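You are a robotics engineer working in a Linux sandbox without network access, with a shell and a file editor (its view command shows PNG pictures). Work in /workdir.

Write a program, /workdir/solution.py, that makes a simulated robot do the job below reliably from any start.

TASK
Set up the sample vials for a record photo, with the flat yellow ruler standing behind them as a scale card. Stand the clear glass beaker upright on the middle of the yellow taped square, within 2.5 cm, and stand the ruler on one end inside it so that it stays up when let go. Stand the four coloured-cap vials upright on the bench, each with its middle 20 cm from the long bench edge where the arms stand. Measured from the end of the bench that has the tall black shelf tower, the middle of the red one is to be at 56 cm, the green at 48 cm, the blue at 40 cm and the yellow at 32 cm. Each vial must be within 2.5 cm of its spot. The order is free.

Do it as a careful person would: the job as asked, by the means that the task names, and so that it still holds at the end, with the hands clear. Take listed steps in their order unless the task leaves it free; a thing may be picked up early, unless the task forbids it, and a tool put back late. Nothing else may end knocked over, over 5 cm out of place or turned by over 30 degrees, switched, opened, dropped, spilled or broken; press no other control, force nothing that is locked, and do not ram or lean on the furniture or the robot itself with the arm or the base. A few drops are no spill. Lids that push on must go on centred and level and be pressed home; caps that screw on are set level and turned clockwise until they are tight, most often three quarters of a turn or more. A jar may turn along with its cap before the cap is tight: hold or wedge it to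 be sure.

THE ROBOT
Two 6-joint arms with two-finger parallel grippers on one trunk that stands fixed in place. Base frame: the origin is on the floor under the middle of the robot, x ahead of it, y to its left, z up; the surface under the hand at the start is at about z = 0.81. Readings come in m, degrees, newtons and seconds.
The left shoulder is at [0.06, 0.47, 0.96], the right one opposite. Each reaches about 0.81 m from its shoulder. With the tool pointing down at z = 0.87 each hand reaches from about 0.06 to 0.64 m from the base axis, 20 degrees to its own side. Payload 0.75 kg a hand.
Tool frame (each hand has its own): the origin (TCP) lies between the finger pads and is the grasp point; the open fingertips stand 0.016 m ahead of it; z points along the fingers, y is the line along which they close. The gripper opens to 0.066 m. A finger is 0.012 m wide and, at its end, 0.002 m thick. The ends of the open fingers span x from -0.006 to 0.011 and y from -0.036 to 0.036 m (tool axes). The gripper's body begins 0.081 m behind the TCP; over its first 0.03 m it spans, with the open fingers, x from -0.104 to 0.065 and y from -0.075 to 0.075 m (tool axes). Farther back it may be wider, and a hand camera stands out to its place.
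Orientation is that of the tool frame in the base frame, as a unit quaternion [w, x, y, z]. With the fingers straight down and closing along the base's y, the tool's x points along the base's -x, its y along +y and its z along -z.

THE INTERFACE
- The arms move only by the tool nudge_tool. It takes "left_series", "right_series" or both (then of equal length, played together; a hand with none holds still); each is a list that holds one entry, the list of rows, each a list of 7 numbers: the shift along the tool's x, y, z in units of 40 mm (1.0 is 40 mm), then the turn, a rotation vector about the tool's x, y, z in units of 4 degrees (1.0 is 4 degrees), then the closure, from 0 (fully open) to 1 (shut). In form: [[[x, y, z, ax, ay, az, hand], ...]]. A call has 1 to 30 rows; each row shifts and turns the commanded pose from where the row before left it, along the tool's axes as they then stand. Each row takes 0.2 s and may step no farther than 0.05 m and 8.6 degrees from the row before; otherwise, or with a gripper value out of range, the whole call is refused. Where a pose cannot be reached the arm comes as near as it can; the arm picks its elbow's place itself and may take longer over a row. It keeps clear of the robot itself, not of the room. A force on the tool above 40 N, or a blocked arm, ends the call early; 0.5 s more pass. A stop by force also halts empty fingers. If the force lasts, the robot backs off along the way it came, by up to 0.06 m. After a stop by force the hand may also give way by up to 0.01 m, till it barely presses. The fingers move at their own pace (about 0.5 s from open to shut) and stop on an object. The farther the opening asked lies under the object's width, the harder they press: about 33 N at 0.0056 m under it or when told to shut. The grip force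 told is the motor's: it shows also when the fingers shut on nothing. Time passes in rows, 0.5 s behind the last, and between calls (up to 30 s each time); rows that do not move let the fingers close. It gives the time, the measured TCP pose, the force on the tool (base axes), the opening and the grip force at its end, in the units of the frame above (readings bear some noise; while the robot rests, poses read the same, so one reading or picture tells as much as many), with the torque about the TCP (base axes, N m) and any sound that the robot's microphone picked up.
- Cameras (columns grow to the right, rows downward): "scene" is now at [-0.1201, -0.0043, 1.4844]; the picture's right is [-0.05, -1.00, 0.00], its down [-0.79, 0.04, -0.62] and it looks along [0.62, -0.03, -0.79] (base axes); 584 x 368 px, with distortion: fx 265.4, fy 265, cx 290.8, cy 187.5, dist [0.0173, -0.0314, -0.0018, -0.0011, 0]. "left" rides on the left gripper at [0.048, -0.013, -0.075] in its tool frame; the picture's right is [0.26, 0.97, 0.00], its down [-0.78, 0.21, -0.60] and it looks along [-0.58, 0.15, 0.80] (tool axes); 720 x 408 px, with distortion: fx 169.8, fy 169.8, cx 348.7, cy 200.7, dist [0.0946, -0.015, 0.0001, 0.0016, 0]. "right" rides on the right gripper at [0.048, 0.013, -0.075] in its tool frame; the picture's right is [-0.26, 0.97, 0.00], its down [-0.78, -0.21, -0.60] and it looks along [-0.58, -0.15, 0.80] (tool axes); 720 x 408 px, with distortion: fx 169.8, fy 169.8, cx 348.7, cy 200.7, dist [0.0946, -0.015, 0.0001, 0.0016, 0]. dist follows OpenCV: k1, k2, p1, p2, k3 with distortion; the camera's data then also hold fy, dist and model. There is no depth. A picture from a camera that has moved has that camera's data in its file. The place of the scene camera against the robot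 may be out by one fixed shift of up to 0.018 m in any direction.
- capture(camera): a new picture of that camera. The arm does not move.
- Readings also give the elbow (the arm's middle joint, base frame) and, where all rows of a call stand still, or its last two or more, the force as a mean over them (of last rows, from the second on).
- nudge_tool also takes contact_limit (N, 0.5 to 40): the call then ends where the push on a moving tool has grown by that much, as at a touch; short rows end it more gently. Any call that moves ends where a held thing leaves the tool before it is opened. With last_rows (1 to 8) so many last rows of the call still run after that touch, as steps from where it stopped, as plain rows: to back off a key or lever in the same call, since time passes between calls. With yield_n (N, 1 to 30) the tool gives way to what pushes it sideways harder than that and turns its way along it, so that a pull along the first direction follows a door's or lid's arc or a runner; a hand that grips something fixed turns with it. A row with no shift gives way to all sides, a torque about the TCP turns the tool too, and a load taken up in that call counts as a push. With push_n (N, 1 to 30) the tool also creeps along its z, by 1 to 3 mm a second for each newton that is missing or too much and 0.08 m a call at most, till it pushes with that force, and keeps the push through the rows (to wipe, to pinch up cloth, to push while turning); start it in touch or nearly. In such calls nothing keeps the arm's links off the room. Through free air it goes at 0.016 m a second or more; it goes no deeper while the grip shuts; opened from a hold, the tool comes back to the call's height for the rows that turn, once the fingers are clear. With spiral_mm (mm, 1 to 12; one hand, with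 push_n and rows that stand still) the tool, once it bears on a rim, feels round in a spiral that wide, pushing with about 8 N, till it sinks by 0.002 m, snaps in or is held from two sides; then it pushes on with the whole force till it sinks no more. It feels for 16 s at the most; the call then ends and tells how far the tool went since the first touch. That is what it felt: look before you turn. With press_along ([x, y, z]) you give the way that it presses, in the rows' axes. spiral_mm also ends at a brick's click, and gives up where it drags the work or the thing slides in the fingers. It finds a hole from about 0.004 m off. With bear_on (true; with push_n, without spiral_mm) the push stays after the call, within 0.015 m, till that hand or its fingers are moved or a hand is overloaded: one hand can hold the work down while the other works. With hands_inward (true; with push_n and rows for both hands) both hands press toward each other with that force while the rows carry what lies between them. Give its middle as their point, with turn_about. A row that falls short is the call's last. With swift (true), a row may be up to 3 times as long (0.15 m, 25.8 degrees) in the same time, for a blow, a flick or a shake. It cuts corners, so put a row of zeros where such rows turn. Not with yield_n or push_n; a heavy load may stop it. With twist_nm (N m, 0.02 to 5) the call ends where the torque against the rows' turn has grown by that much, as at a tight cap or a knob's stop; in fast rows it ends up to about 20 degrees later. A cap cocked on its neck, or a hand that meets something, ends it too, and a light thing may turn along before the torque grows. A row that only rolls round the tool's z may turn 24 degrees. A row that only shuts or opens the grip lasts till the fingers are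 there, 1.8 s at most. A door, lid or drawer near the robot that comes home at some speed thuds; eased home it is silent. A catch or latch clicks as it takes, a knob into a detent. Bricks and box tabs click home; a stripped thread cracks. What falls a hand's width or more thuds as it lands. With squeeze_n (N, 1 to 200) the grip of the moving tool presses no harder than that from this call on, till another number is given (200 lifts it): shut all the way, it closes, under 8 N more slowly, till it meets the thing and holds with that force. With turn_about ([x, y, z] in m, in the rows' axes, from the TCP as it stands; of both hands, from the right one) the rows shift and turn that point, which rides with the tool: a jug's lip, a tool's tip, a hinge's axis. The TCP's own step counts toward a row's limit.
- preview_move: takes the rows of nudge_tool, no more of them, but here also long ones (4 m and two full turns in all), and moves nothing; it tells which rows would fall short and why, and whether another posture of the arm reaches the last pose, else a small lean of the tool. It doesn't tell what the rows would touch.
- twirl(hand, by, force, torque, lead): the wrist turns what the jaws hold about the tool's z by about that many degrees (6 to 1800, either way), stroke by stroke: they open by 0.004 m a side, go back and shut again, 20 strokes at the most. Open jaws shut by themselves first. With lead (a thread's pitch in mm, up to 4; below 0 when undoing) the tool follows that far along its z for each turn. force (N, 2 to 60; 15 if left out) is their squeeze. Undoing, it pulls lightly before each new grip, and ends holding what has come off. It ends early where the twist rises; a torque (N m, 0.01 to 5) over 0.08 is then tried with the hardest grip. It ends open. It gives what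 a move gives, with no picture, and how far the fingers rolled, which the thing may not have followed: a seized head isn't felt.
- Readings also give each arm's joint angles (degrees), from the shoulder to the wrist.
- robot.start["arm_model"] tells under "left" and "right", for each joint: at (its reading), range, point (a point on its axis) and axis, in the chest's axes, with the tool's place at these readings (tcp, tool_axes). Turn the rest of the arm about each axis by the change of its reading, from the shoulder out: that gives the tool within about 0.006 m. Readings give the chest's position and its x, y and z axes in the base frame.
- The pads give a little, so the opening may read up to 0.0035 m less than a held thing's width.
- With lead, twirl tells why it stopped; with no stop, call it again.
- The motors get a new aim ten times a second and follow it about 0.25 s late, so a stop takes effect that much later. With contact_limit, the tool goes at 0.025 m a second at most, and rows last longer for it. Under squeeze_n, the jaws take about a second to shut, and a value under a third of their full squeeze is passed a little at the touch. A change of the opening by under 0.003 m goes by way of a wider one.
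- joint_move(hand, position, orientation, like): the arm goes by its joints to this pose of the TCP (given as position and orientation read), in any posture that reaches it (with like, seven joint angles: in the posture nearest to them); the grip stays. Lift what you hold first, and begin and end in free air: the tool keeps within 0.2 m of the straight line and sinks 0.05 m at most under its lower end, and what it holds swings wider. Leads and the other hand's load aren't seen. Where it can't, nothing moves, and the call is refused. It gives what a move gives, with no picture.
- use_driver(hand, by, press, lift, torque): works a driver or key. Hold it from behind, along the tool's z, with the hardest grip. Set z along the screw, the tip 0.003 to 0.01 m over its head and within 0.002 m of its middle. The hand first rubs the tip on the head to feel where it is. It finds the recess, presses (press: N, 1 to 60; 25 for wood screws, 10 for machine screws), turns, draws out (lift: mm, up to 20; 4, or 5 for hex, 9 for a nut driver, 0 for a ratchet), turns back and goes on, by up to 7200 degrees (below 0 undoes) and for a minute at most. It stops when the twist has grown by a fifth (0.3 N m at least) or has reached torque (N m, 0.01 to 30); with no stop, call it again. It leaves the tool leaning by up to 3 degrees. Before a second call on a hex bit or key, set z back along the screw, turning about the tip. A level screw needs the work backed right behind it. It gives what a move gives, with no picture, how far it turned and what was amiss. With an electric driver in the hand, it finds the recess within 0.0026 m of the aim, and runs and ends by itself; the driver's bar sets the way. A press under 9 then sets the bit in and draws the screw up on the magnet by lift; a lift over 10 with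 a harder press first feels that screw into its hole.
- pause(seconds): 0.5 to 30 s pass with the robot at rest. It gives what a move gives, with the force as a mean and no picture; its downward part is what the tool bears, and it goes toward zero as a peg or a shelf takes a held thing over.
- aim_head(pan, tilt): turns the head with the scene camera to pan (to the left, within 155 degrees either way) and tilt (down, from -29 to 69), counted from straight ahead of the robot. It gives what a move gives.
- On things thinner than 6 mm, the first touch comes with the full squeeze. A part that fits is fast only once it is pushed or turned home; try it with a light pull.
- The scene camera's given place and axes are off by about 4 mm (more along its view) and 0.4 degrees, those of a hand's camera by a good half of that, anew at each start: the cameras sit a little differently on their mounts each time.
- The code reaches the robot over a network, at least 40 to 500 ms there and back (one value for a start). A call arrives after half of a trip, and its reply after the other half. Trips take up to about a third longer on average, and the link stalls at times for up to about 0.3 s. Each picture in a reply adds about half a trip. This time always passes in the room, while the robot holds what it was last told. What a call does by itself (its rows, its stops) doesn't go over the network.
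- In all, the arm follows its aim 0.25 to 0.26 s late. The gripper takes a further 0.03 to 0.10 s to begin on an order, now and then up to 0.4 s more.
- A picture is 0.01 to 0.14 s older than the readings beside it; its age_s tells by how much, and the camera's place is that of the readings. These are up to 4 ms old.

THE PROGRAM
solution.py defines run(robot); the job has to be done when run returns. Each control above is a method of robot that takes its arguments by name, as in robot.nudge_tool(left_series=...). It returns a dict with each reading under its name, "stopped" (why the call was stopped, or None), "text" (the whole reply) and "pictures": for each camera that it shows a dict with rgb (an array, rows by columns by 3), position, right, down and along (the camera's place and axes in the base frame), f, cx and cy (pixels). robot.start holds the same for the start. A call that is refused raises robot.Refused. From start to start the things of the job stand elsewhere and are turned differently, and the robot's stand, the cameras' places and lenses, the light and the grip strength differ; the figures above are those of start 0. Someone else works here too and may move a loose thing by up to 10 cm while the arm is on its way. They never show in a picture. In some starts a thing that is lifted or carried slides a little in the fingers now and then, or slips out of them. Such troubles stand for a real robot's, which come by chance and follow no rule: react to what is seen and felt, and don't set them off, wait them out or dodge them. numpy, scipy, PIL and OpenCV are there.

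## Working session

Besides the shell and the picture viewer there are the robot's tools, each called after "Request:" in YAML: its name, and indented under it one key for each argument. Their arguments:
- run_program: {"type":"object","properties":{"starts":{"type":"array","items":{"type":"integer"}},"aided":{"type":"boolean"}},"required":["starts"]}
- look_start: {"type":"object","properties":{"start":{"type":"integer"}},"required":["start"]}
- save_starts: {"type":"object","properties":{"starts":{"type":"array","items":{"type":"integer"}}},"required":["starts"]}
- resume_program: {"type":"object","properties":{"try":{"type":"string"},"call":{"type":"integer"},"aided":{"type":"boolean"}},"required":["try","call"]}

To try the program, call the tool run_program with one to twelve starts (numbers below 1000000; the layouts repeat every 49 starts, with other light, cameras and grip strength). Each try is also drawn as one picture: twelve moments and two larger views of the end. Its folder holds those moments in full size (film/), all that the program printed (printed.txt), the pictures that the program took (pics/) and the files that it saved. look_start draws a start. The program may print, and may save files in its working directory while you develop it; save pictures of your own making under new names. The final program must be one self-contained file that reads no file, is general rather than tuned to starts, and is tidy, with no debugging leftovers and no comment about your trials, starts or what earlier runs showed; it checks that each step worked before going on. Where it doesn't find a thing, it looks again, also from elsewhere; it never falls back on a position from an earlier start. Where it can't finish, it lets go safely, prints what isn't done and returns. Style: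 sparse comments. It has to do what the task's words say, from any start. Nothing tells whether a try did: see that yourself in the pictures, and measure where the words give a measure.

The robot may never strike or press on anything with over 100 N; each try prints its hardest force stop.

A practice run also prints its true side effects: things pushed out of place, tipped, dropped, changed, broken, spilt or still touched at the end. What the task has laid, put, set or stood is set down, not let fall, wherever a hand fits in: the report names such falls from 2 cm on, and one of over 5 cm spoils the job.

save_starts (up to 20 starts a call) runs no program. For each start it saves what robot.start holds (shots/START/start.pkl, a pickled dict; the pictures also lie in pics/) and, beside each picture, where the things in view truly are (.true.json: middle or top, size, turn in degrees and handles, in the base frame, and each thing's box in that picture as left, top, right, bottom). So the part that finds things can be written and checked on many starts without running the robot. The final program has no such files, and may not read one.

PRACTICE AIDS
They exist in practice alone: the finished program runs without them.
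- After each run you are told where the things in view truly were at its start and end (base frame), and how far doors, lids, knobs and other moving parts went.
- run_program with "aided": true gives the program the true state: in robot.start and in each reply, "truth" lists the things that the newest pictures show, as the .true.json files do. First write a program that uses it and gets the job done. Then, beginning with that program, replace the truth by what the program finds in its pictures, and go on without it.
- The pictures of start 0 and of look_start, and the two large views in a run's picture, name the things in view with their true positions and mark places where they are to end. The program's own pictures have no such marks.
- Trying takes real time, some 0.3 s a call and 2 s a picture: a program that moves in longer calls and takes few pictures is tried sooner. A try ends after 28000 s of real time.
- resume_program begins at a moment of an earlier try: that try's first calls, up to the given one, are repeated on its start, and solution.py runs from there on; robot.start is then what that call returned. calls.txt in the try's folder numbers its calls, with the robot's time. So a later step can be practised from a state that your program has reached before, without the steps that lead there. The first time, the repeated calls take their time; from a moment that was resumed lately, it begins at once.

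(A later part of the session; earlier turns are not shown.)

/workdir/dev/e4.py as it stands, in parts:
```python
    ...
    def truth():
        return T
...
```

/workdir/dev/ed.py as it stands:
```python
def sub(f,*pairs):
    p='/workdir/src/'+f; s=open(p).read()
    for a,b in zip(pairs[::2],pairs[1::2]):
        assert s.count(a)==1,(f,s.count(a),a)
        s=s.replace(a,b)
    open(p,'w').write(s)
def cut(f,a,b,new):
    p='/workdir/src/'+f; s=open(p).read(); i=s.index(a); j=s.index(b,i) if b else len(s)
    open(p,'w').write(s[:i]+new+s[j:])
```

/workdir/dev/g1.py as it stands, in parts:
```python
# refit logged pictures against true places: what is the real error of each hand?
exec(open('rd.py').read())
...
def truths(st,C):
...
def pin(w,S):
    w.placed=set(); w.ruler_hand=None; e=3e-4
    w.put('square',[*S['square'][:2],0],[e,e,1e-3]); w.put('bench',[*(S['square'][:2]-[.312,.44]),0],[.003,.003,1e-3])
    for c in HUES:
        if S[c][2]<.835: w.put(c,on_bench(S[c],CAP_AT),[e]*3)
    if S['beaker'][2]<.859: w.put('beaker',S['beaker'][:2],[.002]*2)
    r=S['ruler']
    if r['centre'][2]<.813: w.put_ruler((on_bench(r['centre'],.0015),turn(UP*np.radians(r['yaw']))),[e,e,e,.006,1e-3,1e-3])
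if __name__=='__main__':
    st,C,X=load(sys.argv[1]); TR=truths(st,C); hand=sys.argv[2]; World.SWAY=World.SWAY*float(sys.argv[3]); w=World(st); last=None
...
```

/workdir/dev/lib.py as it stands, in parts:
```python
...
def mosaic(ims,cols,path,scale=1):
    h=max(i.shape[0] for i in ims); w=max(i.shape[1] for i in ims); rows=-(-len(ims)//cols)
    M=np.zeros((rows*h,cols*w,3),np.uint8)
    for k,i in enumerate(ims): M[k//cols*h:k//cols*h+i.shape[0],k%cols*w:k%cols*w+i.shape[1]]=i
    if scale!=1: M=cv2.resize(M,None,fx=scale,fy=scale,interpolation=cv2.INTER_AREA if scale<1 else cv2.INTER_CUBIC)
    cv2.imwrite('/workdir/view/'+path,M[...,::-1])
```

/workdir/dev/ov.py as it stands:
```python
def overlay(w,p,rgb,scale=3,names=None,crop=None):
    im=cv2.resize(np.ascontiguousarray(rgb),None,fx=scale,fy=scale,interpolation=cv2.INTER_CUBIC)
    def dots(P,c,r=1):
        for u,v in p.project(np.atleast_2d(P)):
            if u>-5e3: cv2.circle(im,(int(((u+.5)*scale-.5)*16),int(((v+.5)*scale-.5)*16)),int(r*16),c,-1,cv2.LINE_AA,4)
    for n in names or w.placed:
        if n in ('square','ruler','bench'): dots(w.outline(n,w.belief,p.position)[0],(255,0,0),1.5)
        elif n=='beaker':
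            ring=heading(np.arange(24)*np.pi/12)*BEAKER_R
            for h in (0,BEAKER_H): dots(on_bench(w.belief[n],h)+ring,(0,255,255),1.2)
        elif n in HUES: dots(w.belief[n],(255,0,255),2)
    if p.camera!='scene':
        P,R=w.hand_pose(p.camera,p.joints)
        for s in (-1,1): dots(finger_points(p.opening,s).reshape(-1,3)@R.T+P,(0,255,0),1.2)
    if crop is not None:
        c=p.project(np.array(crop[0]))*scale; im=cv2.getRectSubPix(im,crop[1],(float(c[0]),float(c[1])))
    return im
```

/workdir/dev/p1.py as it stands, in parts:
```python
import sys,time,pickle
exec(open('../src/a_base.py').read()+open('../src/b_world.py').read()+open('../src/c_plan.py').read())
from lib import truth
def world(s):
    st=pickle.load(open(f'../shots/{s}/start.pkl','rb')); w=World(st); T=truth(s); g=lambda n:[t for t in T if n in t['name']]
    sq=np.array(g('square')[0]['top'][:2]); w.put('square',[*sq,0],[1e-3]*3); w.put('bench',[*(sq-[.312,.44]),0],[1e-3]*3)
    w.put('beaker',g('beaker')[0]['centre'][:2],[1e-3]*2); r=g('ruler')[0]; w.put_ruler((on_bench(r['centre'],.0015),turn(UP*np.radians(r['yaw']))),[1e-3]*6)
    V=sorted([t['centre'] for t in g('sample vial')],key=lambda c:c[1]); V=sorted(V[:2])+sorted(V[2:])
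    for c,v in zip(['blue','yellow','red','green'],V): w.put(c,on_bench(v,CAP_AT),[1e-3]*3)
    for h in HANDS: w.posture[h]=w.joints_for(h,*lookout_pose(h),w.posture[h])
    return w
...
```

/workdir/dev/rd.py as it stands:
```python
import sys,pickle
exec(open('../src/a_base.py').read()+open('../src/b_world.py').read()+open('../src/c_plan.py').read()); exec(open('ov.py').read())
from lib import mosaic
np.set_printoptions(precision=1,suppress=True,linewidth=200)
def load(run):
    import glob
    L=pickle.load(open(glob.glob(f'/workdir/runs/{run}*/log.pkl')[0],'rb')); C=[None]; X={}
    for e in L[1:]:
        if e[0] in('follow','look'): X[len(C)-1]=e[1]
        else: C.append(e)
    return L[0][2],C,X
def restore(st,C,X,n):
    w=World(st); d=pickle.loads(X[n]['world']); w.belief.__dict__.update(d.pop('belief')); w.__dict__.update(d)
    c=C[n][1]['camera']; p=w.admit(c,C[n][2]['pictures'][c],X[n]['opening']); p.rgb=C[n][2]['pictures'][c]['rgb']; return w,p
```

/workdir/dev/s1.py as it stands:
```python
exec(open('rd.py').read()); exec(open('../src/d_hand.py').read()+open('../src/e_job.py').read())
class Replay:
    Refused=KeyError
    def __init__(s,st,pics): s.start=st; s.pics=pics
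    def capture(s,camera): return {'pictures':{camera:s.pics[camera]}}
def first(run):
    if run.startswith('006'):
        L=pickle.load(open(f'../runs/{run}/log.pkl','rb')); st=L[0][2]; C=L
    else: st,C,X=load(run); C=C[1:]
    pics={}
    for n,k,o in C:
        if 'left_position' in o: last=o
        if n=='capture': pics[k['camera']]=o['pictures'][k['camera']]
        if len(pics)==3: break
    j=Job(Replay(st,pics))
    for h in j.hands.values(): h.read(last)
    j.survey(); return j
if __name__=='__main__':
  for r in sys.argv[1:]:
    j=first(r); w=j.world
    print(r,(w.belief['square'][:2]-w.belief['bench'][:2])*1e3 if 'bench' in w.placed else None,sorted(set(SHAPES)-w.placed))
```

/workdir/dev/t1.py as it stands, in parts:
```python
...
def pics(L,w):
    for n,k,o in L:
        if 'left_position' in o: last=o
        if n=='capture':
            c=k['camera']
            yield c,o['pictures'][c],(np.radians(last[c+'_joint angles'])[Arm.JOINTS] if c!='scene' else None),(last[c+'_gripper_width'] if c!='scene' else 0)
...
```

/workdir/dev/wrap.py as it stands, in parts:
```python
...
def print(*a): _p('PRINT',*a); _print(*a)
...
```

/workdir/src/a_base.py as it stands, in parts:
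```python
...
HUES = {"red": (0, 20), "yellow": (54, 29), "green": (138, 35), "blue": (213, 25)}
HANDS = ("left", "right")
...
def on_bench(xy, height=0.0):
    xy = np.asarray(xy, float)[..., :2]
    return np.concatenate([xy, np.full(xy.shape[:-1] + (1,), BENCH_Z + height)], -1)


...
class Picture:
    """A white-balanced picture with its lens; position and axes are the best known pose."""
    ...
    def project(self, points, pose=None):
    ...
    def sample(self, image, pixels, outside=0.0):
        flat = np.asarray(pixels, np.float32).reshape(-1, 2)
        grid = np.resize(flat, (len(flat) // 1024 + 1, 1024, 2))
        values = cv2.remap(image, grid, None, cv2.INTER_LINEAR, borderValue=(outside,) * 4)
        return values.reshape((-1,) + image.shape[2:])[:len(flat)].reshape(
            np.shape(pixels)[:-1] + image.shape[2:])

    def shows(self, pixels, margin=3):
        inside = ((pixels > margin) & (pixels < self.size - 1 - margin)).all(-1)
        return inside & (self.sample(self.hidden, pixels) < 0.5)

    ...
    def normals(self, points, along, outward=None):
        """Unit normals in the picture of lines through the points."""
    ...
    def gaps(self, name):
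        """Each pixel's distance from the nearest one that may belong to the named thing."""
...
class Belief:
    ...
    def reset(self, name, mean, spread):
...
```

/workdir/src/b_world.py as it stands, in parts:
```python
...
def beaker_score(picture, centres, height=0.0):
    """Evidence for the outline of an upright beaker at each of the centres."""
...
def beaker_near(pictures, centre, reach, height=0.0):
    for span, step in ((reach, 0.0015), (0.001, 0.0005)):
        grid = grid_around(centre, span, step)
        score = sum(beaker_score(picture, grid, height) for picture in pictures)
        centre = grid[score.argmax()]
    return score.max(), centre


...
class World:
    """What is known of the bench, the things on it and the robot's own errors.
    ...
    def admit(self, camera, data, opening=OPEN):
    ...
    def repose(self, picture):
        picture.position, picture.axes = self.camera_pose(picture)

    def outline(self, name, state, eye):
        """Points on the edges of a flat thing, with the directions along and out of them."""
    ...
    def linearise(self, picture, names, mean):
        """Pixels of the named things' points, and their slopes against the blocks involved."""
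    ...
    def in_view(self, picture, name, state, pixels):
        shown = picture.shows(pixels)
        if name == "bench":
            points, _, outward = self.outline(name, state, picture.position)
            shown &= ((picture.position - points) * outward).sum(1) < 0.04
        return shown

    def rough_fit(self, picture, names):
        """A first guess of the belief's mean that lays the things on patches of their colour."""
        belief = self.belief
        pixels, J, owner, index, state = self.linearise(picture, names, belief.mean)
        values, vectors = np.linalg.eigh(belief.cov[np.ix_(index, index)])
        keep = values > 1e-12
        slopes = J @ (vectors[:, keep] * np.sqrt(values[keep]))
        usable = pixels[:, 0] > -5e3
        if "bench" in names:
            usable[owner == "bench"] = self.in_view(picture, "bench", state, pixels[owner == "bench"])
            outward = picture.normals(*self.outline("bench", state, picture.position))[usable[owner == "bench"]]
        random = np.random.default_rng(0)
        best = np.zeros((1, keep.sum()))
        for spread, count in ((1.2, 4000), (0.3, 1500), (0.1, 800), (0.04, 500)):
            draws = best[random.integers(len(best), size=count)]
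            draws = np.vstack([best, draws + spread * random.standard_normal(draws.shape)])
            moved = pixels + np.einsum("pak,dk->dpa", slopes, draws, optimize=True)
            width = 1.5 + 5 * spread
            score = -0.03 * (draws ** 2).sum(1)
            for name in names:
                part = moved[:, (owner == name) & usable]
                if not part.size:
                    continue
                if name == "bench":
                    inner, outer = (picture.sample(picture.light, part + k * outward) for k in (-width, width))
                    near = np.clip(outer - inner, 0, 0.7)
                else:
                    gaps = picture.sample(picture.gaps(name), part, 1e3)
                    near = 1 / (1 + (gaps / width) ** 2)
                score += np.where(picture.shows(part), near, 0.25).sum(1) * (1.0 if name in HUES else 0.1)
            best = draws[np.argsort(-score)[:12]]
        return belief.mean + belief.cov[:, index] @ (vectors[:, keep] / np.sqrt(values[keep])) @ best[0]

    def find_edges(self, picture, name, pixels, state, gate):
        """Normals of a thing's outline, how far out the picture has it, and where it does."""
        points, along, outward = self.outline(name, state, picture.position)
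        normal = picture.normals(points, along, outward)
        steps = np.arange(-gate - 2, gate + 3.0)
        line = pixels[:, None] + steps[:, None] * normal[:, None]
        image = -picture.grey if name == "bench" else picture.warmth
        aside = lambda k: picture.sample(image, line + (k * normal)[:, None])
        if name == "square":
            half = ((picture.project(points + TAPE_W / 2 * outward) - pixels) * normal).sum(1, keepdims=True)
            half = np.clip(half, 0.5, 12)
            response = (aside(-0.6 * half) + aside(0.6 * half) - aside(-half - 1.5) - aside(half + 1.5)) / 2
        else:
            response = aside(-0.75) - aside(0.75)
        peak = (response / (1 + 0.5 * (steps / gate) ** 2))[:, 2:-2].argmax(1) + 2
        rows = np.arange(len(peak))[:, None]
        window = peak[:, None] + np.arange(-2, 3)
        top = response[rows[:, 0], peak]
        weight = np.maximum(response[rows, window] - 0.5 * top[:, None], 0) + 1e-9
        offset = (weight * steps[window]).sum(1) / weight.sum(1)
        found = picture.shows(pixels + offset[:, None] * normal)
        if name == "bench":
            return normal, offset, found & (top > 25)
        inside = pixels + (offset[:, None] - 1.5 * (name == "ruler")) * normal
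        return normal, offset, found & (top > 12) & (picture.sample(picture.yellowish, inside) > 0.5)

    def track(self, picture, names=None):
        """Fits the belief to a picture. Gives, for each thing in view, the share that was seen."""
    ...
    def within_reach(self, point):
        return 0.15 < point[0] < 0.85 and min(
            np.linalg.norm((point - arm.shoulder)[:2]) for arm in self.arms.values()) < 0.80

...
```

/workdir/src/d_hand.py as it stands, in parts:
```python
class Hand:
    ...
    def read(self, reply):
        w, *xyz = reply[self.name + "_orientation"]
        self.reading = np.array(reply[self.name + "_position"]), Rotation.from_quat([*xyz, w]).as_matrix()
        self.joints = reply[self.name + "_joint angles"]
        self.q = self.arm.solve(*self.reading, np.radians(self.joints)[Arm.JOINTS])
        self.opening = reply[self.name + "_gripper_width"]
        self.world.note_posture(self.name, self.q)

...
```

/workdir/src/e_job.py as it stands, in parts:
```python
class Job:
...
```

View /workdir/view/a.png

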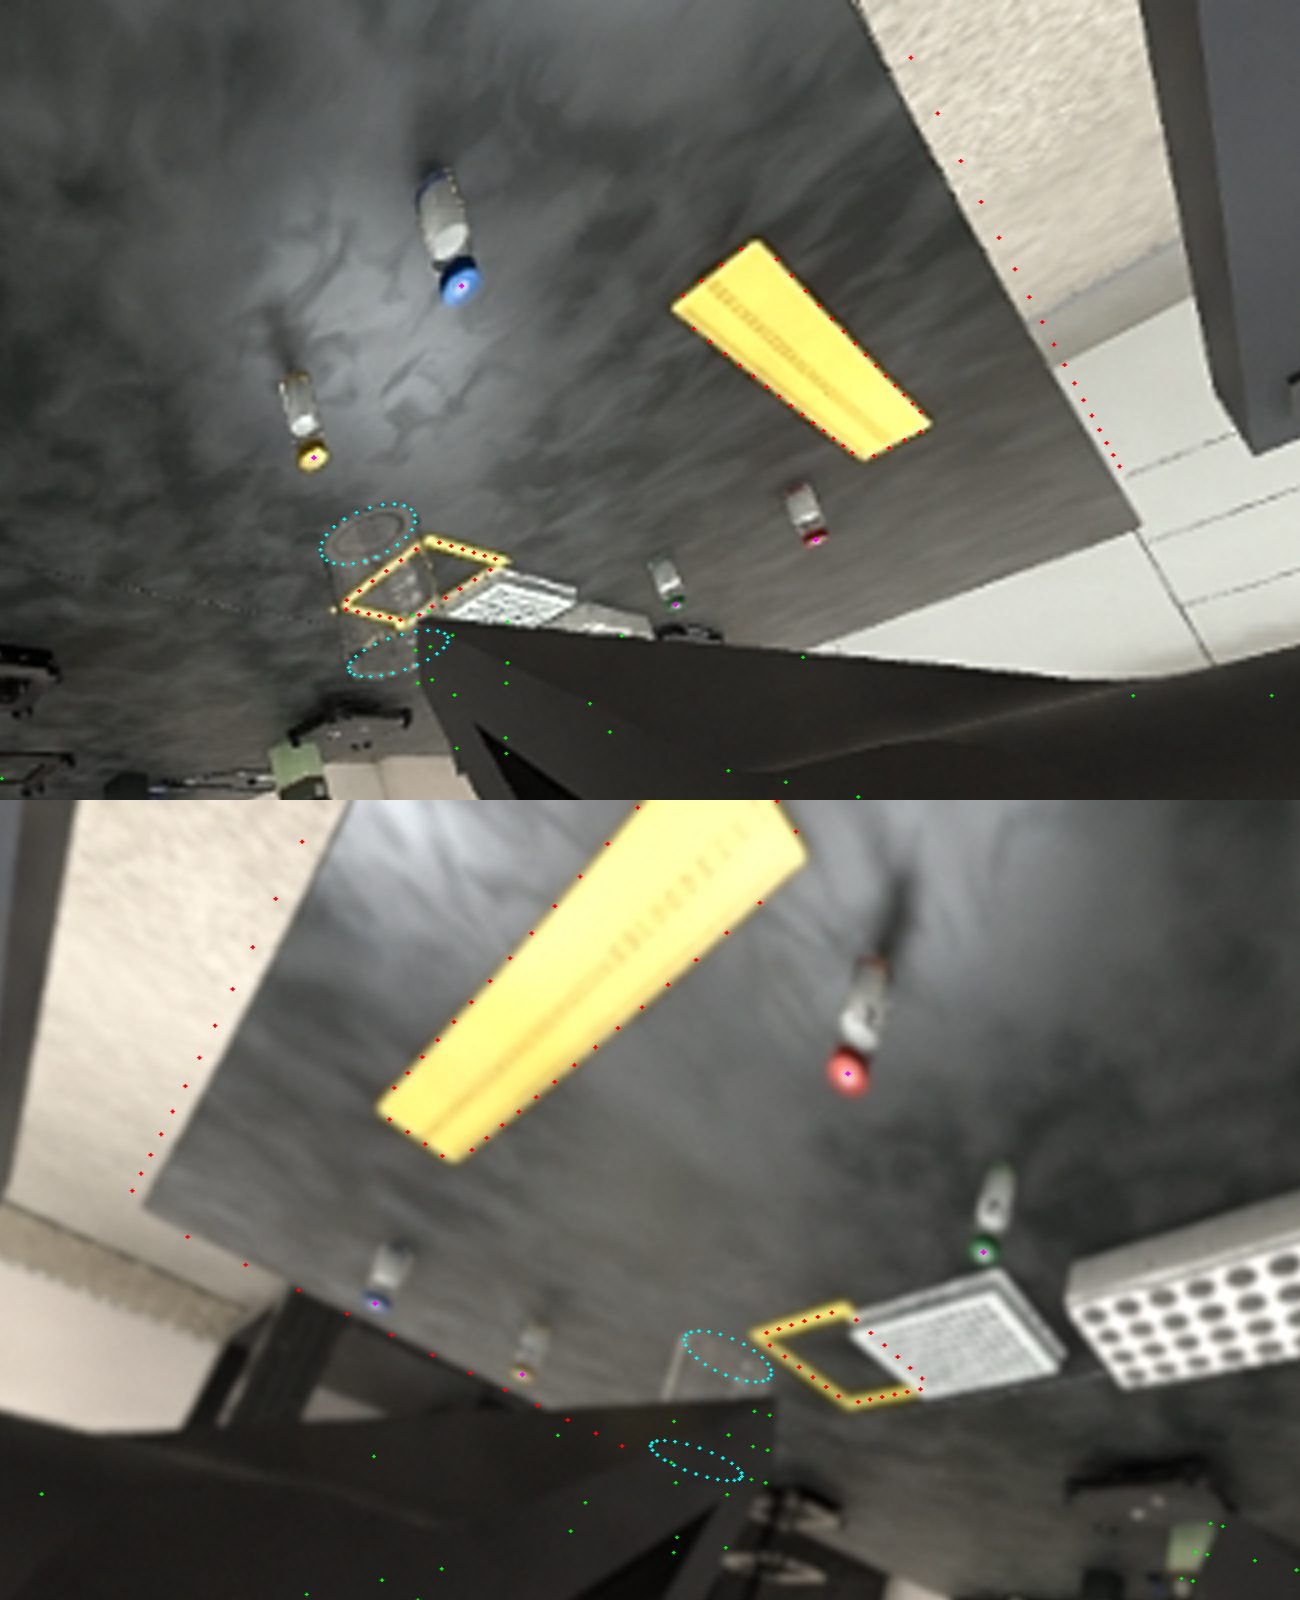

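```bash
cd /workdir/dev; sed -i 's/\[.312,.44\]),0\],\[.003,.003,1e-3\]/[.305,.434]),0],[.003,.003,1e-3]/' g1.py; cat > g2.py <<'E'
exec(open('g1.py').read().split("if __name__")[0])
st,C,X=load('011_start2'); ims=[]
for n in (8,71):
    w,p=restore(st,C,X,n); ims.append(overlay(w,p,p.rgb,2)[:400,200:1100])
    names=[k for k in ("square", "ruler", "bench", *HUES) if k in w.placed]
    m=w.rough_fit(p,names); d=m-w.belief.mean; print('maha',d@np.linalg.pinv(w.belief.cov)@d); w.belief.mean=m; w.repose(p); ims.append(overlay(w,p,p.rgb,2)[:400,200:1100])
    g=np.clip(255-p.gaps('square' if n==8 else 'green')*20,0,255).astype(np.uint8); ims.append(cv2.resize(np.dstack([g]*3),None,fx=2,fy=2)[:400,200:1100])
mosaic(ims,3,'a.png',.7)
E
python3 g2.py
```

```text
maha 2.338286316067638
maha 0.0
```

View /workdir/view/a.png

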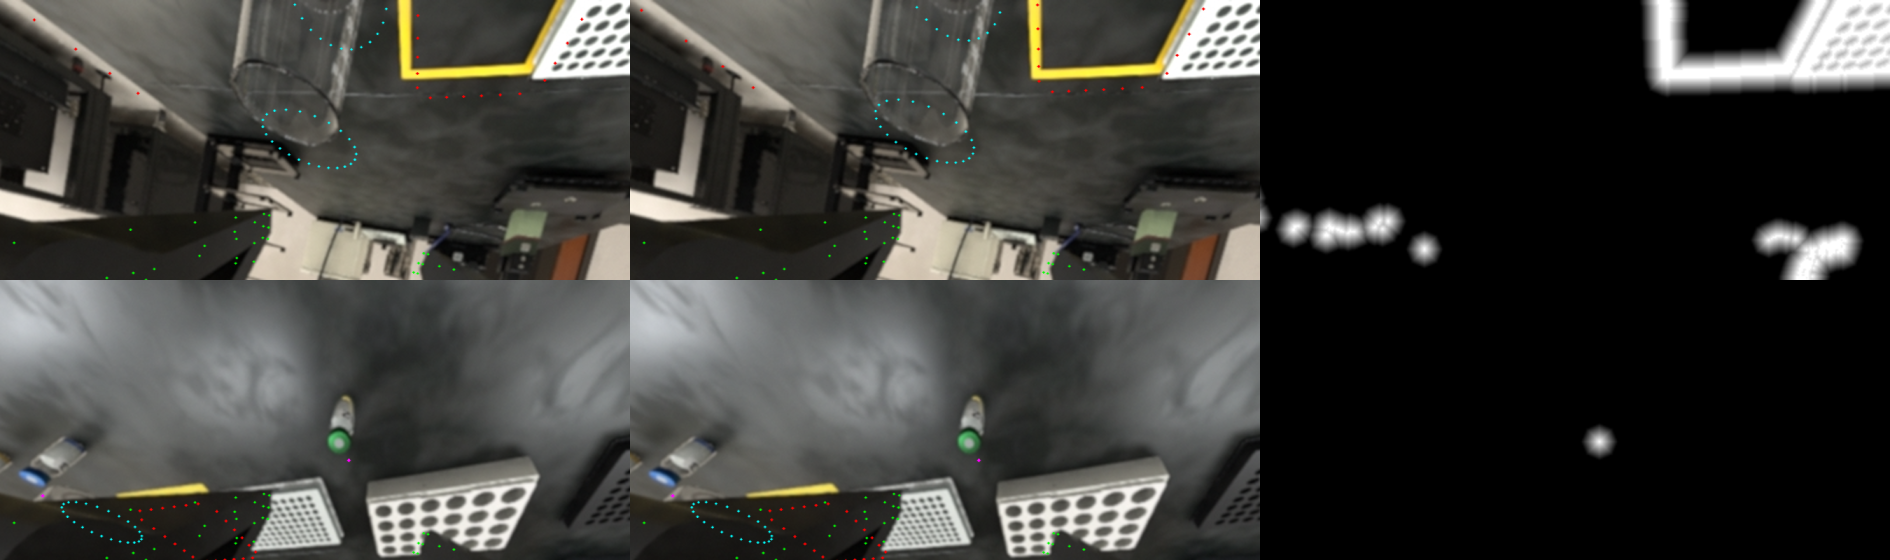

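```bash
cd /workdir/dev; cp ../src/b_world.py /tmp/b_old.py; cat > g3.py <<'E'
# robustness of track(): start from a truth-fitted state, disturb the hand, see whether it comes back
import sys,os,multiprocessing as mp
exec(open('g1.py').read().split("if __name__")[0])
cv2.setNumThreads(1)
if os.environ.get('OLD'): exec(open('/tmp/b_old.py').read())
import copy,time
def job(a):
    run,hand=a; st,C,X=load(run); TR=truths(st,C); w=World(st); last=None; out=[]; rng=np.random.default_rng(1)
    for n in range(1,len(C)):
        if C[n][0]!='capture' or C[n][1]['camera']!=hand or X[n]['opening']<.036 and X[n]['opening']>.03: continue
        pin(w,TR[n]); p=w.admit(hand,C[n][2]['pictures'][hand],X[n]['opening'])
        if last is not None and np.abs(p.joints-last).max()<.05: continue
        last=p.joints; seen=w.track(p)
        if X[n]['opening']<.02 or sum(seen.values())<.9 or abs(p.joints[2]-2.3)<.06: continue
        names=[k for k in seen if seen[k]>.5 and k!='bench']
        if not names: continue
        P=np.vstack([w.belief[k][None] if k in HUES else w.outline(k,w.belief,p.position)[0] for k in names]); P=P[p.shows(p.project(P))]; ref=p.project(P)
        for size in (1,2,3):
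            v=copy.deepcopy(w); S=np.r_[np.radians([.6]*3),[.004]*3]; d=rng.standard_normal(6); d*=size*2.45/np.linalg.norm(d)
            v.belief.reset(hand+' sway',w.belief[hand+' sway']+d*S,S); t=time.time(); v.track(p); t=time.time()-t
            out.append((run[4:],n,size,np.median(np.linalg.norm(p.project(P)-ref,axis=1)),t)); w.repose(p)
    return out
with mp.Pool(8) as pool: R=sum(pool.map(job,[(r,h) for r in sys.argv[1:] for h in HANDS]),[])
for size in (1,2,3):
    r=[x for x in R if x[2]==size]; print(size,len(r),'bad',sum(x[3]>2 for x in r),'t %.2f'%np.mean([x[4] for x in r]),[(x[0],x[1]) for x in r if x[3]>2][:8])
E
nproc; export OMP_NUM_THREADS=1 OPENBLAS_NUM_THREADS=1; OLD=1 python3 g3.py 011_start{0,2,5,11}
python3 - <<'E'
from ed import *
cut('b_world.py','    def rough_fit','    def find_edges','''    def rough_fit(self, picture, names):
        """A first guess of the belief's mean that lays the things on patches of their colour."""
        belief = self.belief
        pixels, J, owner, index, state = self.linearise(picture, names, belief.mean)
        usable = ((pixels > -60) & (pixels < picture.size + 60)).all(1)
        if "bench" in names:
            usable[owner == "bench"] = self.in_view(picture, "bench", state, pixels[owner == "bench"])
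            outward = picture.normals(*self.outline("bench", state, picture.position))[usable[owner == "bench"]]
        if not usable.any():
            return belief.mean
        pixels, J, owner = pixels[usable], J[usable], owner[usable]
        worth = np.where(np.isin(owner, list(HUES)), 1.0, 0.1)

        # The search runs over standard deviations, along the directions that move the picture most.
        values, vectors = np.linalg.eigh(belief.cov[np.ix_(index, index)])
        values, vectors = values[values > 1e-12], vectors[:, values > 1e-12]
        slopes = J @ (vectors * np.sqrt(values))
        weighted = (slopes * np.sqrt(worth * (0.05 + picture.shows(pixels)))[:, None, None]).reshape(-1, len(values))
        _, strength, ways = np.linalg.svd(weighted, full_matrices=False)
        slopes = slopes @ ways.T
        gaps = {name: picture.gaps(name) for name in set(owner) - {"bench"}}
        random, best = np.random.default_rng(0), np.zeros((1, len(ways)))
        for width, count in ((9, 4000), (5, 2000), (3, 1500), (2, 1000), (1.5, 600)):
            if width == 9:
                spread = np.minimum(strength / strength[:3].min(), 1) * random.choice([0.7, 1.5, 3.0], (count, 1))
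            else:
                spread = np.minimum(width / strength, 0.15 * strength) * random.uniform(0.2, 1, (count, 1))
            draws = best[random.integers(len(best), size=count)]
            draws = np.vstack([best, draws + np.minimum(spread, 3 if width == 9 else 1) * random.standard_normal(draws.shape)])
            moved = pixels + np.einsum("pak,dk->dpa", slopes, draws, optimize=True)
            near = np.zeros(moved.shape[:2])
            for name in set(owner):
                part = moved[:, owner == name]
                if name == "bench":
                    inner, outer = (picture.sample(picture.light, part + k * outward) for k in (-width, width))
                    near[:, owner == name] = np.clip(outer - inner, 0, 0.7)
                else:
                    near[:, owner == name] = 1 / (1 + (picture.sample(gaps[name], part, 1e3) / width) ** 2)
            score = np.where(picture.shows(moved), near, 0.25) @ worth - 0.015 * (draws ** 2).sum(1)
            best = draws[np.argsort(-score)[:int(2 * width ** 1.5)]]
        return belief.mean + belief.cov[:, index] @ (vectors / np.sqrt(values)) @ ways.T @ best[0]

''')
E
python3 g3.py 011_start{0,2,5,11}
```

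```text
2
1 84 bad 8 t 0.23 [('start0', 119), ('start2', 121), ('start2', 165), ('start2', 48), ('start11', 112), ('start11', 129), ('start11', 135), ('start11', 159)]
2 84 bad 18 t 0.23 [('start0', 192), ('start0', 39), ('start0', 119), ('start0', 143), ('start2', 78), ('start2', 81), ('start2', 121), ('start2', 144)]
3 84 bad 47 t 0.22 [('start0', 163), ('start0', 186), ('start0', 8), ('start0', 11), ('start0', 14), ('start0', 36), ('start0', 39), ('start0', 60)]
1 84 bad 6 t 0.19 [('start0', 119), ('start2', 165), ('start2', 48), ('start11', 129), ('start11', 135), ('start11', 159)]
2 84 bad 10 t 0.19 [('start0', 192), ('start0', 39), ('start0', 119), ('start2', 121), ('start2', 162), ('start2', 165), ('start2', 48), ('start11', 129)]
3 84 bad 19 t 0.18 [('start0', 36), ('start0', 39), ('start0', 63), ('start0', 113), ('start0', 119), ('start0', 143), ('start2', 8), ('start2', 81)]
```

```bash
cd /workdir/dev; python3 - <<'E'
exec(open('rd.py').read())
import glob
ims=[]
for r,n in [('0',119),('2',165),('2',48),('11',129),('11',135),('11',159)]:
    im=cv2.imread(glob.glob(f'../runs/011_start{r}/ov{n:03d}*')[0])[...,::-1][:560].copy(); cv2.putText(im,f'{r}:{n}',(10,40),0,1.3,(0,255,0),2); ims.append(im)
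mosaic(ims,3,'a.png',.42)
E
```

```text
(no output)
```

View /workdir/view/a.png

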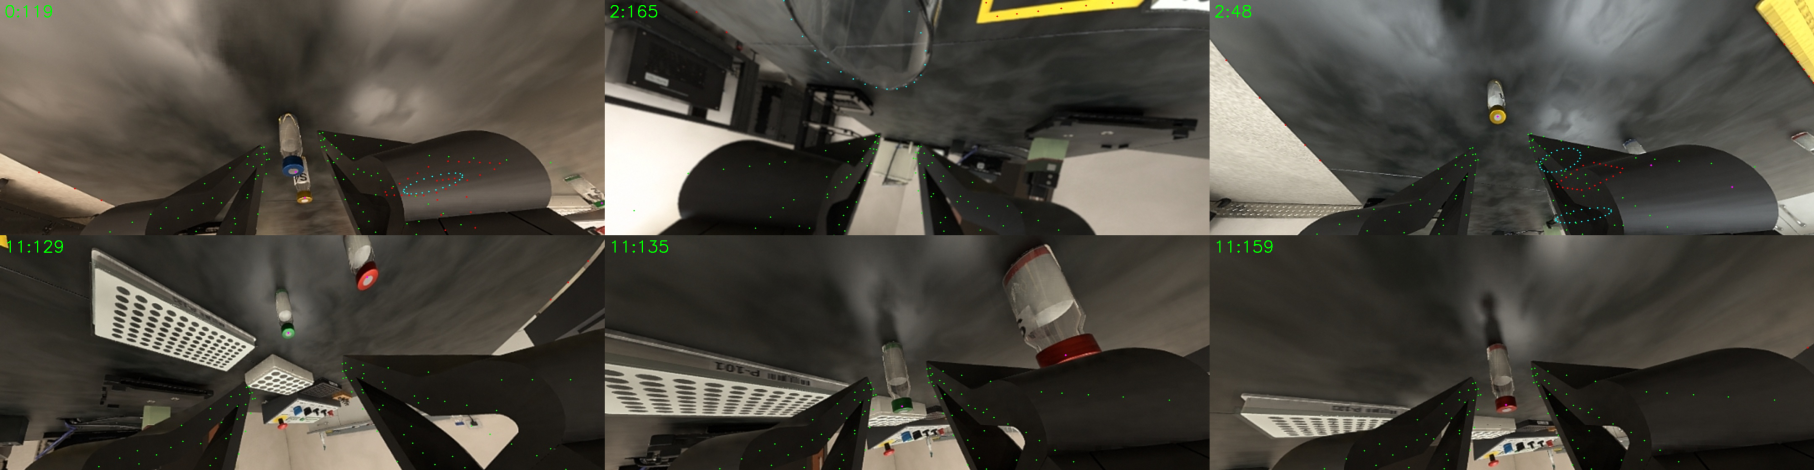

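```bash
cd /workdir/dev; export OMP_NUM_THREADS=1 OPENBLAS_NUM_THREADS=1; cat > g4.py <<'E'
# cache survey views (fitted poses) with the true beaker place
exec(open('g1.py').read().split("if __name__")[0]); exec(open('../src/d_hand.py').read()+open('../src/e_job.py').read())
import glob,os
out=pickle.load(open('/tmp/surveys.pkl','rb')) if os.path.exists('/tmp/surveys.pkl') else {}
for run in sys.argv[1:]:
    if run.startswith('006'):
        exec(open('s1.py').read().split("if __name__")[0].split('\n',1)[1])
        V=[]; f=Job.look; Job.look=lambda s,c:(V.append(f(s,c)),setattr(V[-1],'rgb',s.robot.pics[c]['rgb']))[0] or V[-1]
        j=first(run); from lib import truth; b=[t for t in truth(int(run.split('start')[1])) if 'beaker' in t['name']][0]['centre']
        for v in V: j.world.repose(v)
        out[run,0]=([(v.camera,dict(j.robot.pics[v.camera]),v.position,v.axes,v.hidden>0) for v in V],np.array(b[:2]),False); continue
    st,C,X=load(run); TR=truths(st,C); seen=set()
    for n in range(1,len(C)-2):
        if [C[k][1].get('camera') for k in (n,n+1,n+2)]!=['scene','right','left']: continue
        w,p=restore(st,C,X,n+2); V=[w.admit(c,C[k][2]['pictures'][c]) for k,c in ((n,'scene'),(n+1,'right'))]+[p]
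        w.track(p)
        for v in V: w.repose(v)
        S=TR[n+2]; key=(tuple(S['beaker'][:2].round(2)),S['ruler']['centre'][2]>.9,sum(abs(S[c][0]-S['square'][0]+.105)<.012 for c in HUES)//2)
        if key in seen: continue
        seen.add(key); out[run,n]=([(v.camera,C[n+k][2]['pictures'][v.camera],v.position,v.axes,v.hidden>0) for k,v in enumerate(V)],S['beaker'][:2],key[1])
pickle.dump(out,open('/tmp/surveys.pkl','wb')); print(len(out))
E
python3 g4.py 011_start{0,2,5,11} 006_start{1,3,7,9,10,16,17}
cat > g5.py <<'E'
exec(open('rd.py').read())
import os
def views(e):
    V=[]
    for cam,d,pos,ax,hid in e:
        p=Picture(cam,d); p.position,p.axes,p.hidden,p.rgb=pos,ax,hid.astype(np.float32),d['rgb']; V.append(p)
    return V
S=pickle.load(open('/tmp/surveys.pkl','rb')); w=World(load('008')[0])
if __name__=='__main__':
  for k,(e,b,ru) in S.items():
    V=views(e); xs, ys = np.arange(0.24, 0.85, 0.005), np.arange(-0.65, 0.65, 0.005); grid = np.stack(np.meshgrid(xs, ys, indexing="ij"), -1)
    coarse=sum(beaker_score(p,grid.reshape(-1,2)) for p in V).reshape(grid.shape[:2]).astype(np.float32)
    peaks=np.argwhere(coarse == cv2.dilate(coarse, np.ones((9, 9), np.uint8))); peaks=sorted((tuple(k) for k in peaks if w.within_reach(on_bench(grid[tuple(k)])) and np.linalg.norm(grid[tuple(k)]-b)>.025),key=lambda k:-coarse[k])
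    fs,fc=max((beaker_near(V,grid[p],.006) for p in peaks[:8]),key=lambda f:f[0]); ts,tc=beaker_near(V,b,.012)
    per=lambda c:' '.join('%.2f'%beaker_score(p,c[None])[0] for p in V)
    print(k[0][4:],k[1],'R' if ru else ' ','true %.2f'%ts,per(tc),((tc-b)*1e3).round(),'| false %.2f'%fs,per(fc),(fc*1e3).round())
E
python3 g5.py
```

```text
Traceback (most recent call last):
  File "/workdir/dev/g4.py", line 9, in <module>
    j=first(run); from lib import truth; b=[t for t in truth(int(run.split('start')[1])) if 'beaker' in t['name']][0]['centre']
  File "<string>", line 16, in first
  File "<string>", line 121, in survey
  File "/workdir/dev/g4.py", line 8, in <lambda>
    V=[]; f=Job.look; Job.look=lambda s,c:(V.append(f(s,c)),setattr(V[-1],'rgb',s.robot.pics[c]['rgb']))[0] or V[-1]
                                                    ~^^^^^
  File "/workdir/dev/g4.py", line 8, in <lambda>
    V=[]; f=Job.look; Job.look=lambda s,c:(V.append(f(s,c)),setattr(V[-1],'rgb',s.robot.pics[c]['rgb']))[0] or V[-1]
                                                    ~^^^^^
  File "/workdir/dev/g4.py", line 8, in <lambda>
    V=[]; f=Job.look; Job.look=lambda s,c:(V.append(f(s,c)),setattr(V[-1],'rgb',s.robot.pics[c]['rgb']))[0] or V[-1]
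                                                    ~^^^^^
RecursionError: maximum recursion depth exceeded
Traceback (most recent call last):
  File "/workdir/dev/g5.py", line 8, in <module>
    S=pickle.load(open('/tmp/surveys.pkl','rb')); w=World(load('008')[0])
                  ~~~~^^^^^^^^^^^^^^^^^^^^^^^^^
FileNotFoundError: [Errno 2] No such file or directory: '/tmp/surveys.pkl'
```

```bash
cd /workdir/dev; export OMP_NUM_THREADS=1 OPENBLAS_NUM_THREADS=1; sed -i 's/V=\[\]; f=Job.look; /V=[]; f=LOOK; /; s/^import glob,os/import glob,os; LOOK=Job.look/' g4.py; python3 g4.py 011_start{0,2,5,11} 006_start{1,3,7,9,10,16,17}; python3 g5.py
```

```text
29
start0 4   true 1.13 0.51 0.41 0.20 [4. 3.] | false 0.45 0.12 0.15 0.19 [ 712. -221.]
start0 29   true 0.86 0.44 0.31 0.11 [6. 0.] | false 0.43 0.13 0.13 0.17 [270.  60.]
start0 53   true 0.86 0.39 0.37 0.10 [5. 1.] | false 0.43 0.12 0.13 0.18 [270.  61.]
start0 109 R true 0.43 0.22 0.16 0.05 [3. 0.] | false 0.38 0.05 0.15 0.19 [ 270. -166.]
start0 133 R true 0.46 0.22 0.18 0.06 [ 6. -2.] | false 0.41 0.06 0.15 0.20 [ 270. -168.]
start0 182 R true 0.42 0.23 0.17 0.02 [ 2. -1.] | false 0.38 0.06 0.15 0.17 [ 268. -166.]
start2 4   true 0.77 0.51 0.20 0.06 [6. 0.] | false 0.49 0.19 0.12 0.18 [274. -85.]
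start2 41   true 0.80 0.52 0.23 0.05 [ 7. -1.] | false 0.48 0.19 0.12 0.17 [272. -85.]
start2 114   true 0.76 0.52 0.21 0.03 [3. 1.] | false 0.46 0.19 0.10 0.18 [270. -84.]
start2 181   true 0.84 0.43 0.13 0.28 [3. 1.] | false 0.48 0.19 0.10 0.20 [268. -84.]
start2 212 R true 0.52 0.25 0.06 0.21 [7. 0.] | false 0.49 0.15 0.16 0.19 [268. -85.]
start5 4   true 0.93 0.47 0.26 0.20 [8. 2.] | false 0.44 0.01 0.29 0.14 [275. -39.]
start5 30   true 0.58 0.22 0.09 0.27 [ 6. -1.] | false 0.46 0.15 0.31 0.00 [ 742. -374.]
start5 53   true 0.63 0.34 0.02 0.27 [10. -1.] | false 0.52 0.01 0.30 0.21 [274. -41.]
start5 84 R true 0.42 0.21 0.03 0.18 [10. -5.] | false 0.47 0.06 0.30 0.11 [ 768. -369.]
start5 133 R true 0.42 0.21 0.05 0.17 [ 9. -5.] | false 0.45 0.14 0.12 0.19 [274. -42.]
start5 180 R true 0.45 0.20 0.05 0.20 [ 8. -6.] | false 0.48 0.01 0.20 0.27 [ 382. -380.]
start11 4   true 0.95 0.46 0.40 0.09 [4. 2.] | false 0.57 0.11 0.21 0.26 [772. 388.]
start11 28   true 0.80 0.41 0.36 0.02 [2. 1.] | false 0.54 0.06 0.18 0.30 [ 266. -106.]
start11 59 R true 0.42 0.21 0.22 -0.00 [3. 1.] | false 0.45 0.09 0.10 0.26 [766. 388.]
start11 92 R true 0.39 0.21 0.21 -0.03 [2. 0.] | false 0.42 0.15 0.05 0.22 [ 734. -240.]
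start11 149 R true 0.40 0.21 0.23 -0.03 [ 0. -1.] | false 0.41 0.17 0.03 0.21 [ 731. -243.]
start1 0   true 1.09 0.56 0.44 0.09 [-5.  0.] | false 0.48 0.04 0.08 0.35 [262. 183.]
start3 0   true 1.10 0.50 0.28 0.32 [ 4. -1.] | false 0.42 0.04 0.24 0.14 [821. 611.]
start7 0   true 1.29 0.55 0.56 0.18 [ 6. -1.] | false 0.61 0.08 0.16 0.36 [262. 128.]
start9 0   true 0.77 0.49 0.27 0.00 [ 5. -1.] | false 0.50 0.05 0.36 0.10 [ 262. -113.]
start10 0   true 0.74 0.39 0.29 0.07 [6. 3.] | false 0.47 0.12 0.20 0.15 [ 272. -123.]
start16 0   true 0.47 0.29 0.01 0.17 [ 8. -1.] | false 0.43 0.27 -0.00 0.17 [775. 564.]
start17 0   true 1.10 0.50 0.40 0.20 [7. 1.] | false 0.46 0.15 0.11 0.21 [ 712. -146.]
```

```bash
cd /workdir/dev; python3 - <<'E'
exec(open('g5.py').read().split("if __name__")[0])
ims=[]
for k in [('006_start16',0),('011_start5',30),('011_start5',53),('011_start5',84),('011_start11',92),('011_start2',4),('006_start10',0)]:
    e,b,ru=S[k]
    for p in views(e):
        c=p.project(on_bench(b,.047)); ims.append(cv2.resize(cv2.getRectSubPix(p.rgb,(64,64),(float(c[0]),float(c[1]))),None,fx=4,fy=4,interpolation=cv2.INTER_CUBIC))
mosaic([ims[3*i+j] for j in range(3) for i in range(7)],7,'a.png',1)
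E
```

```text
(no output)
```

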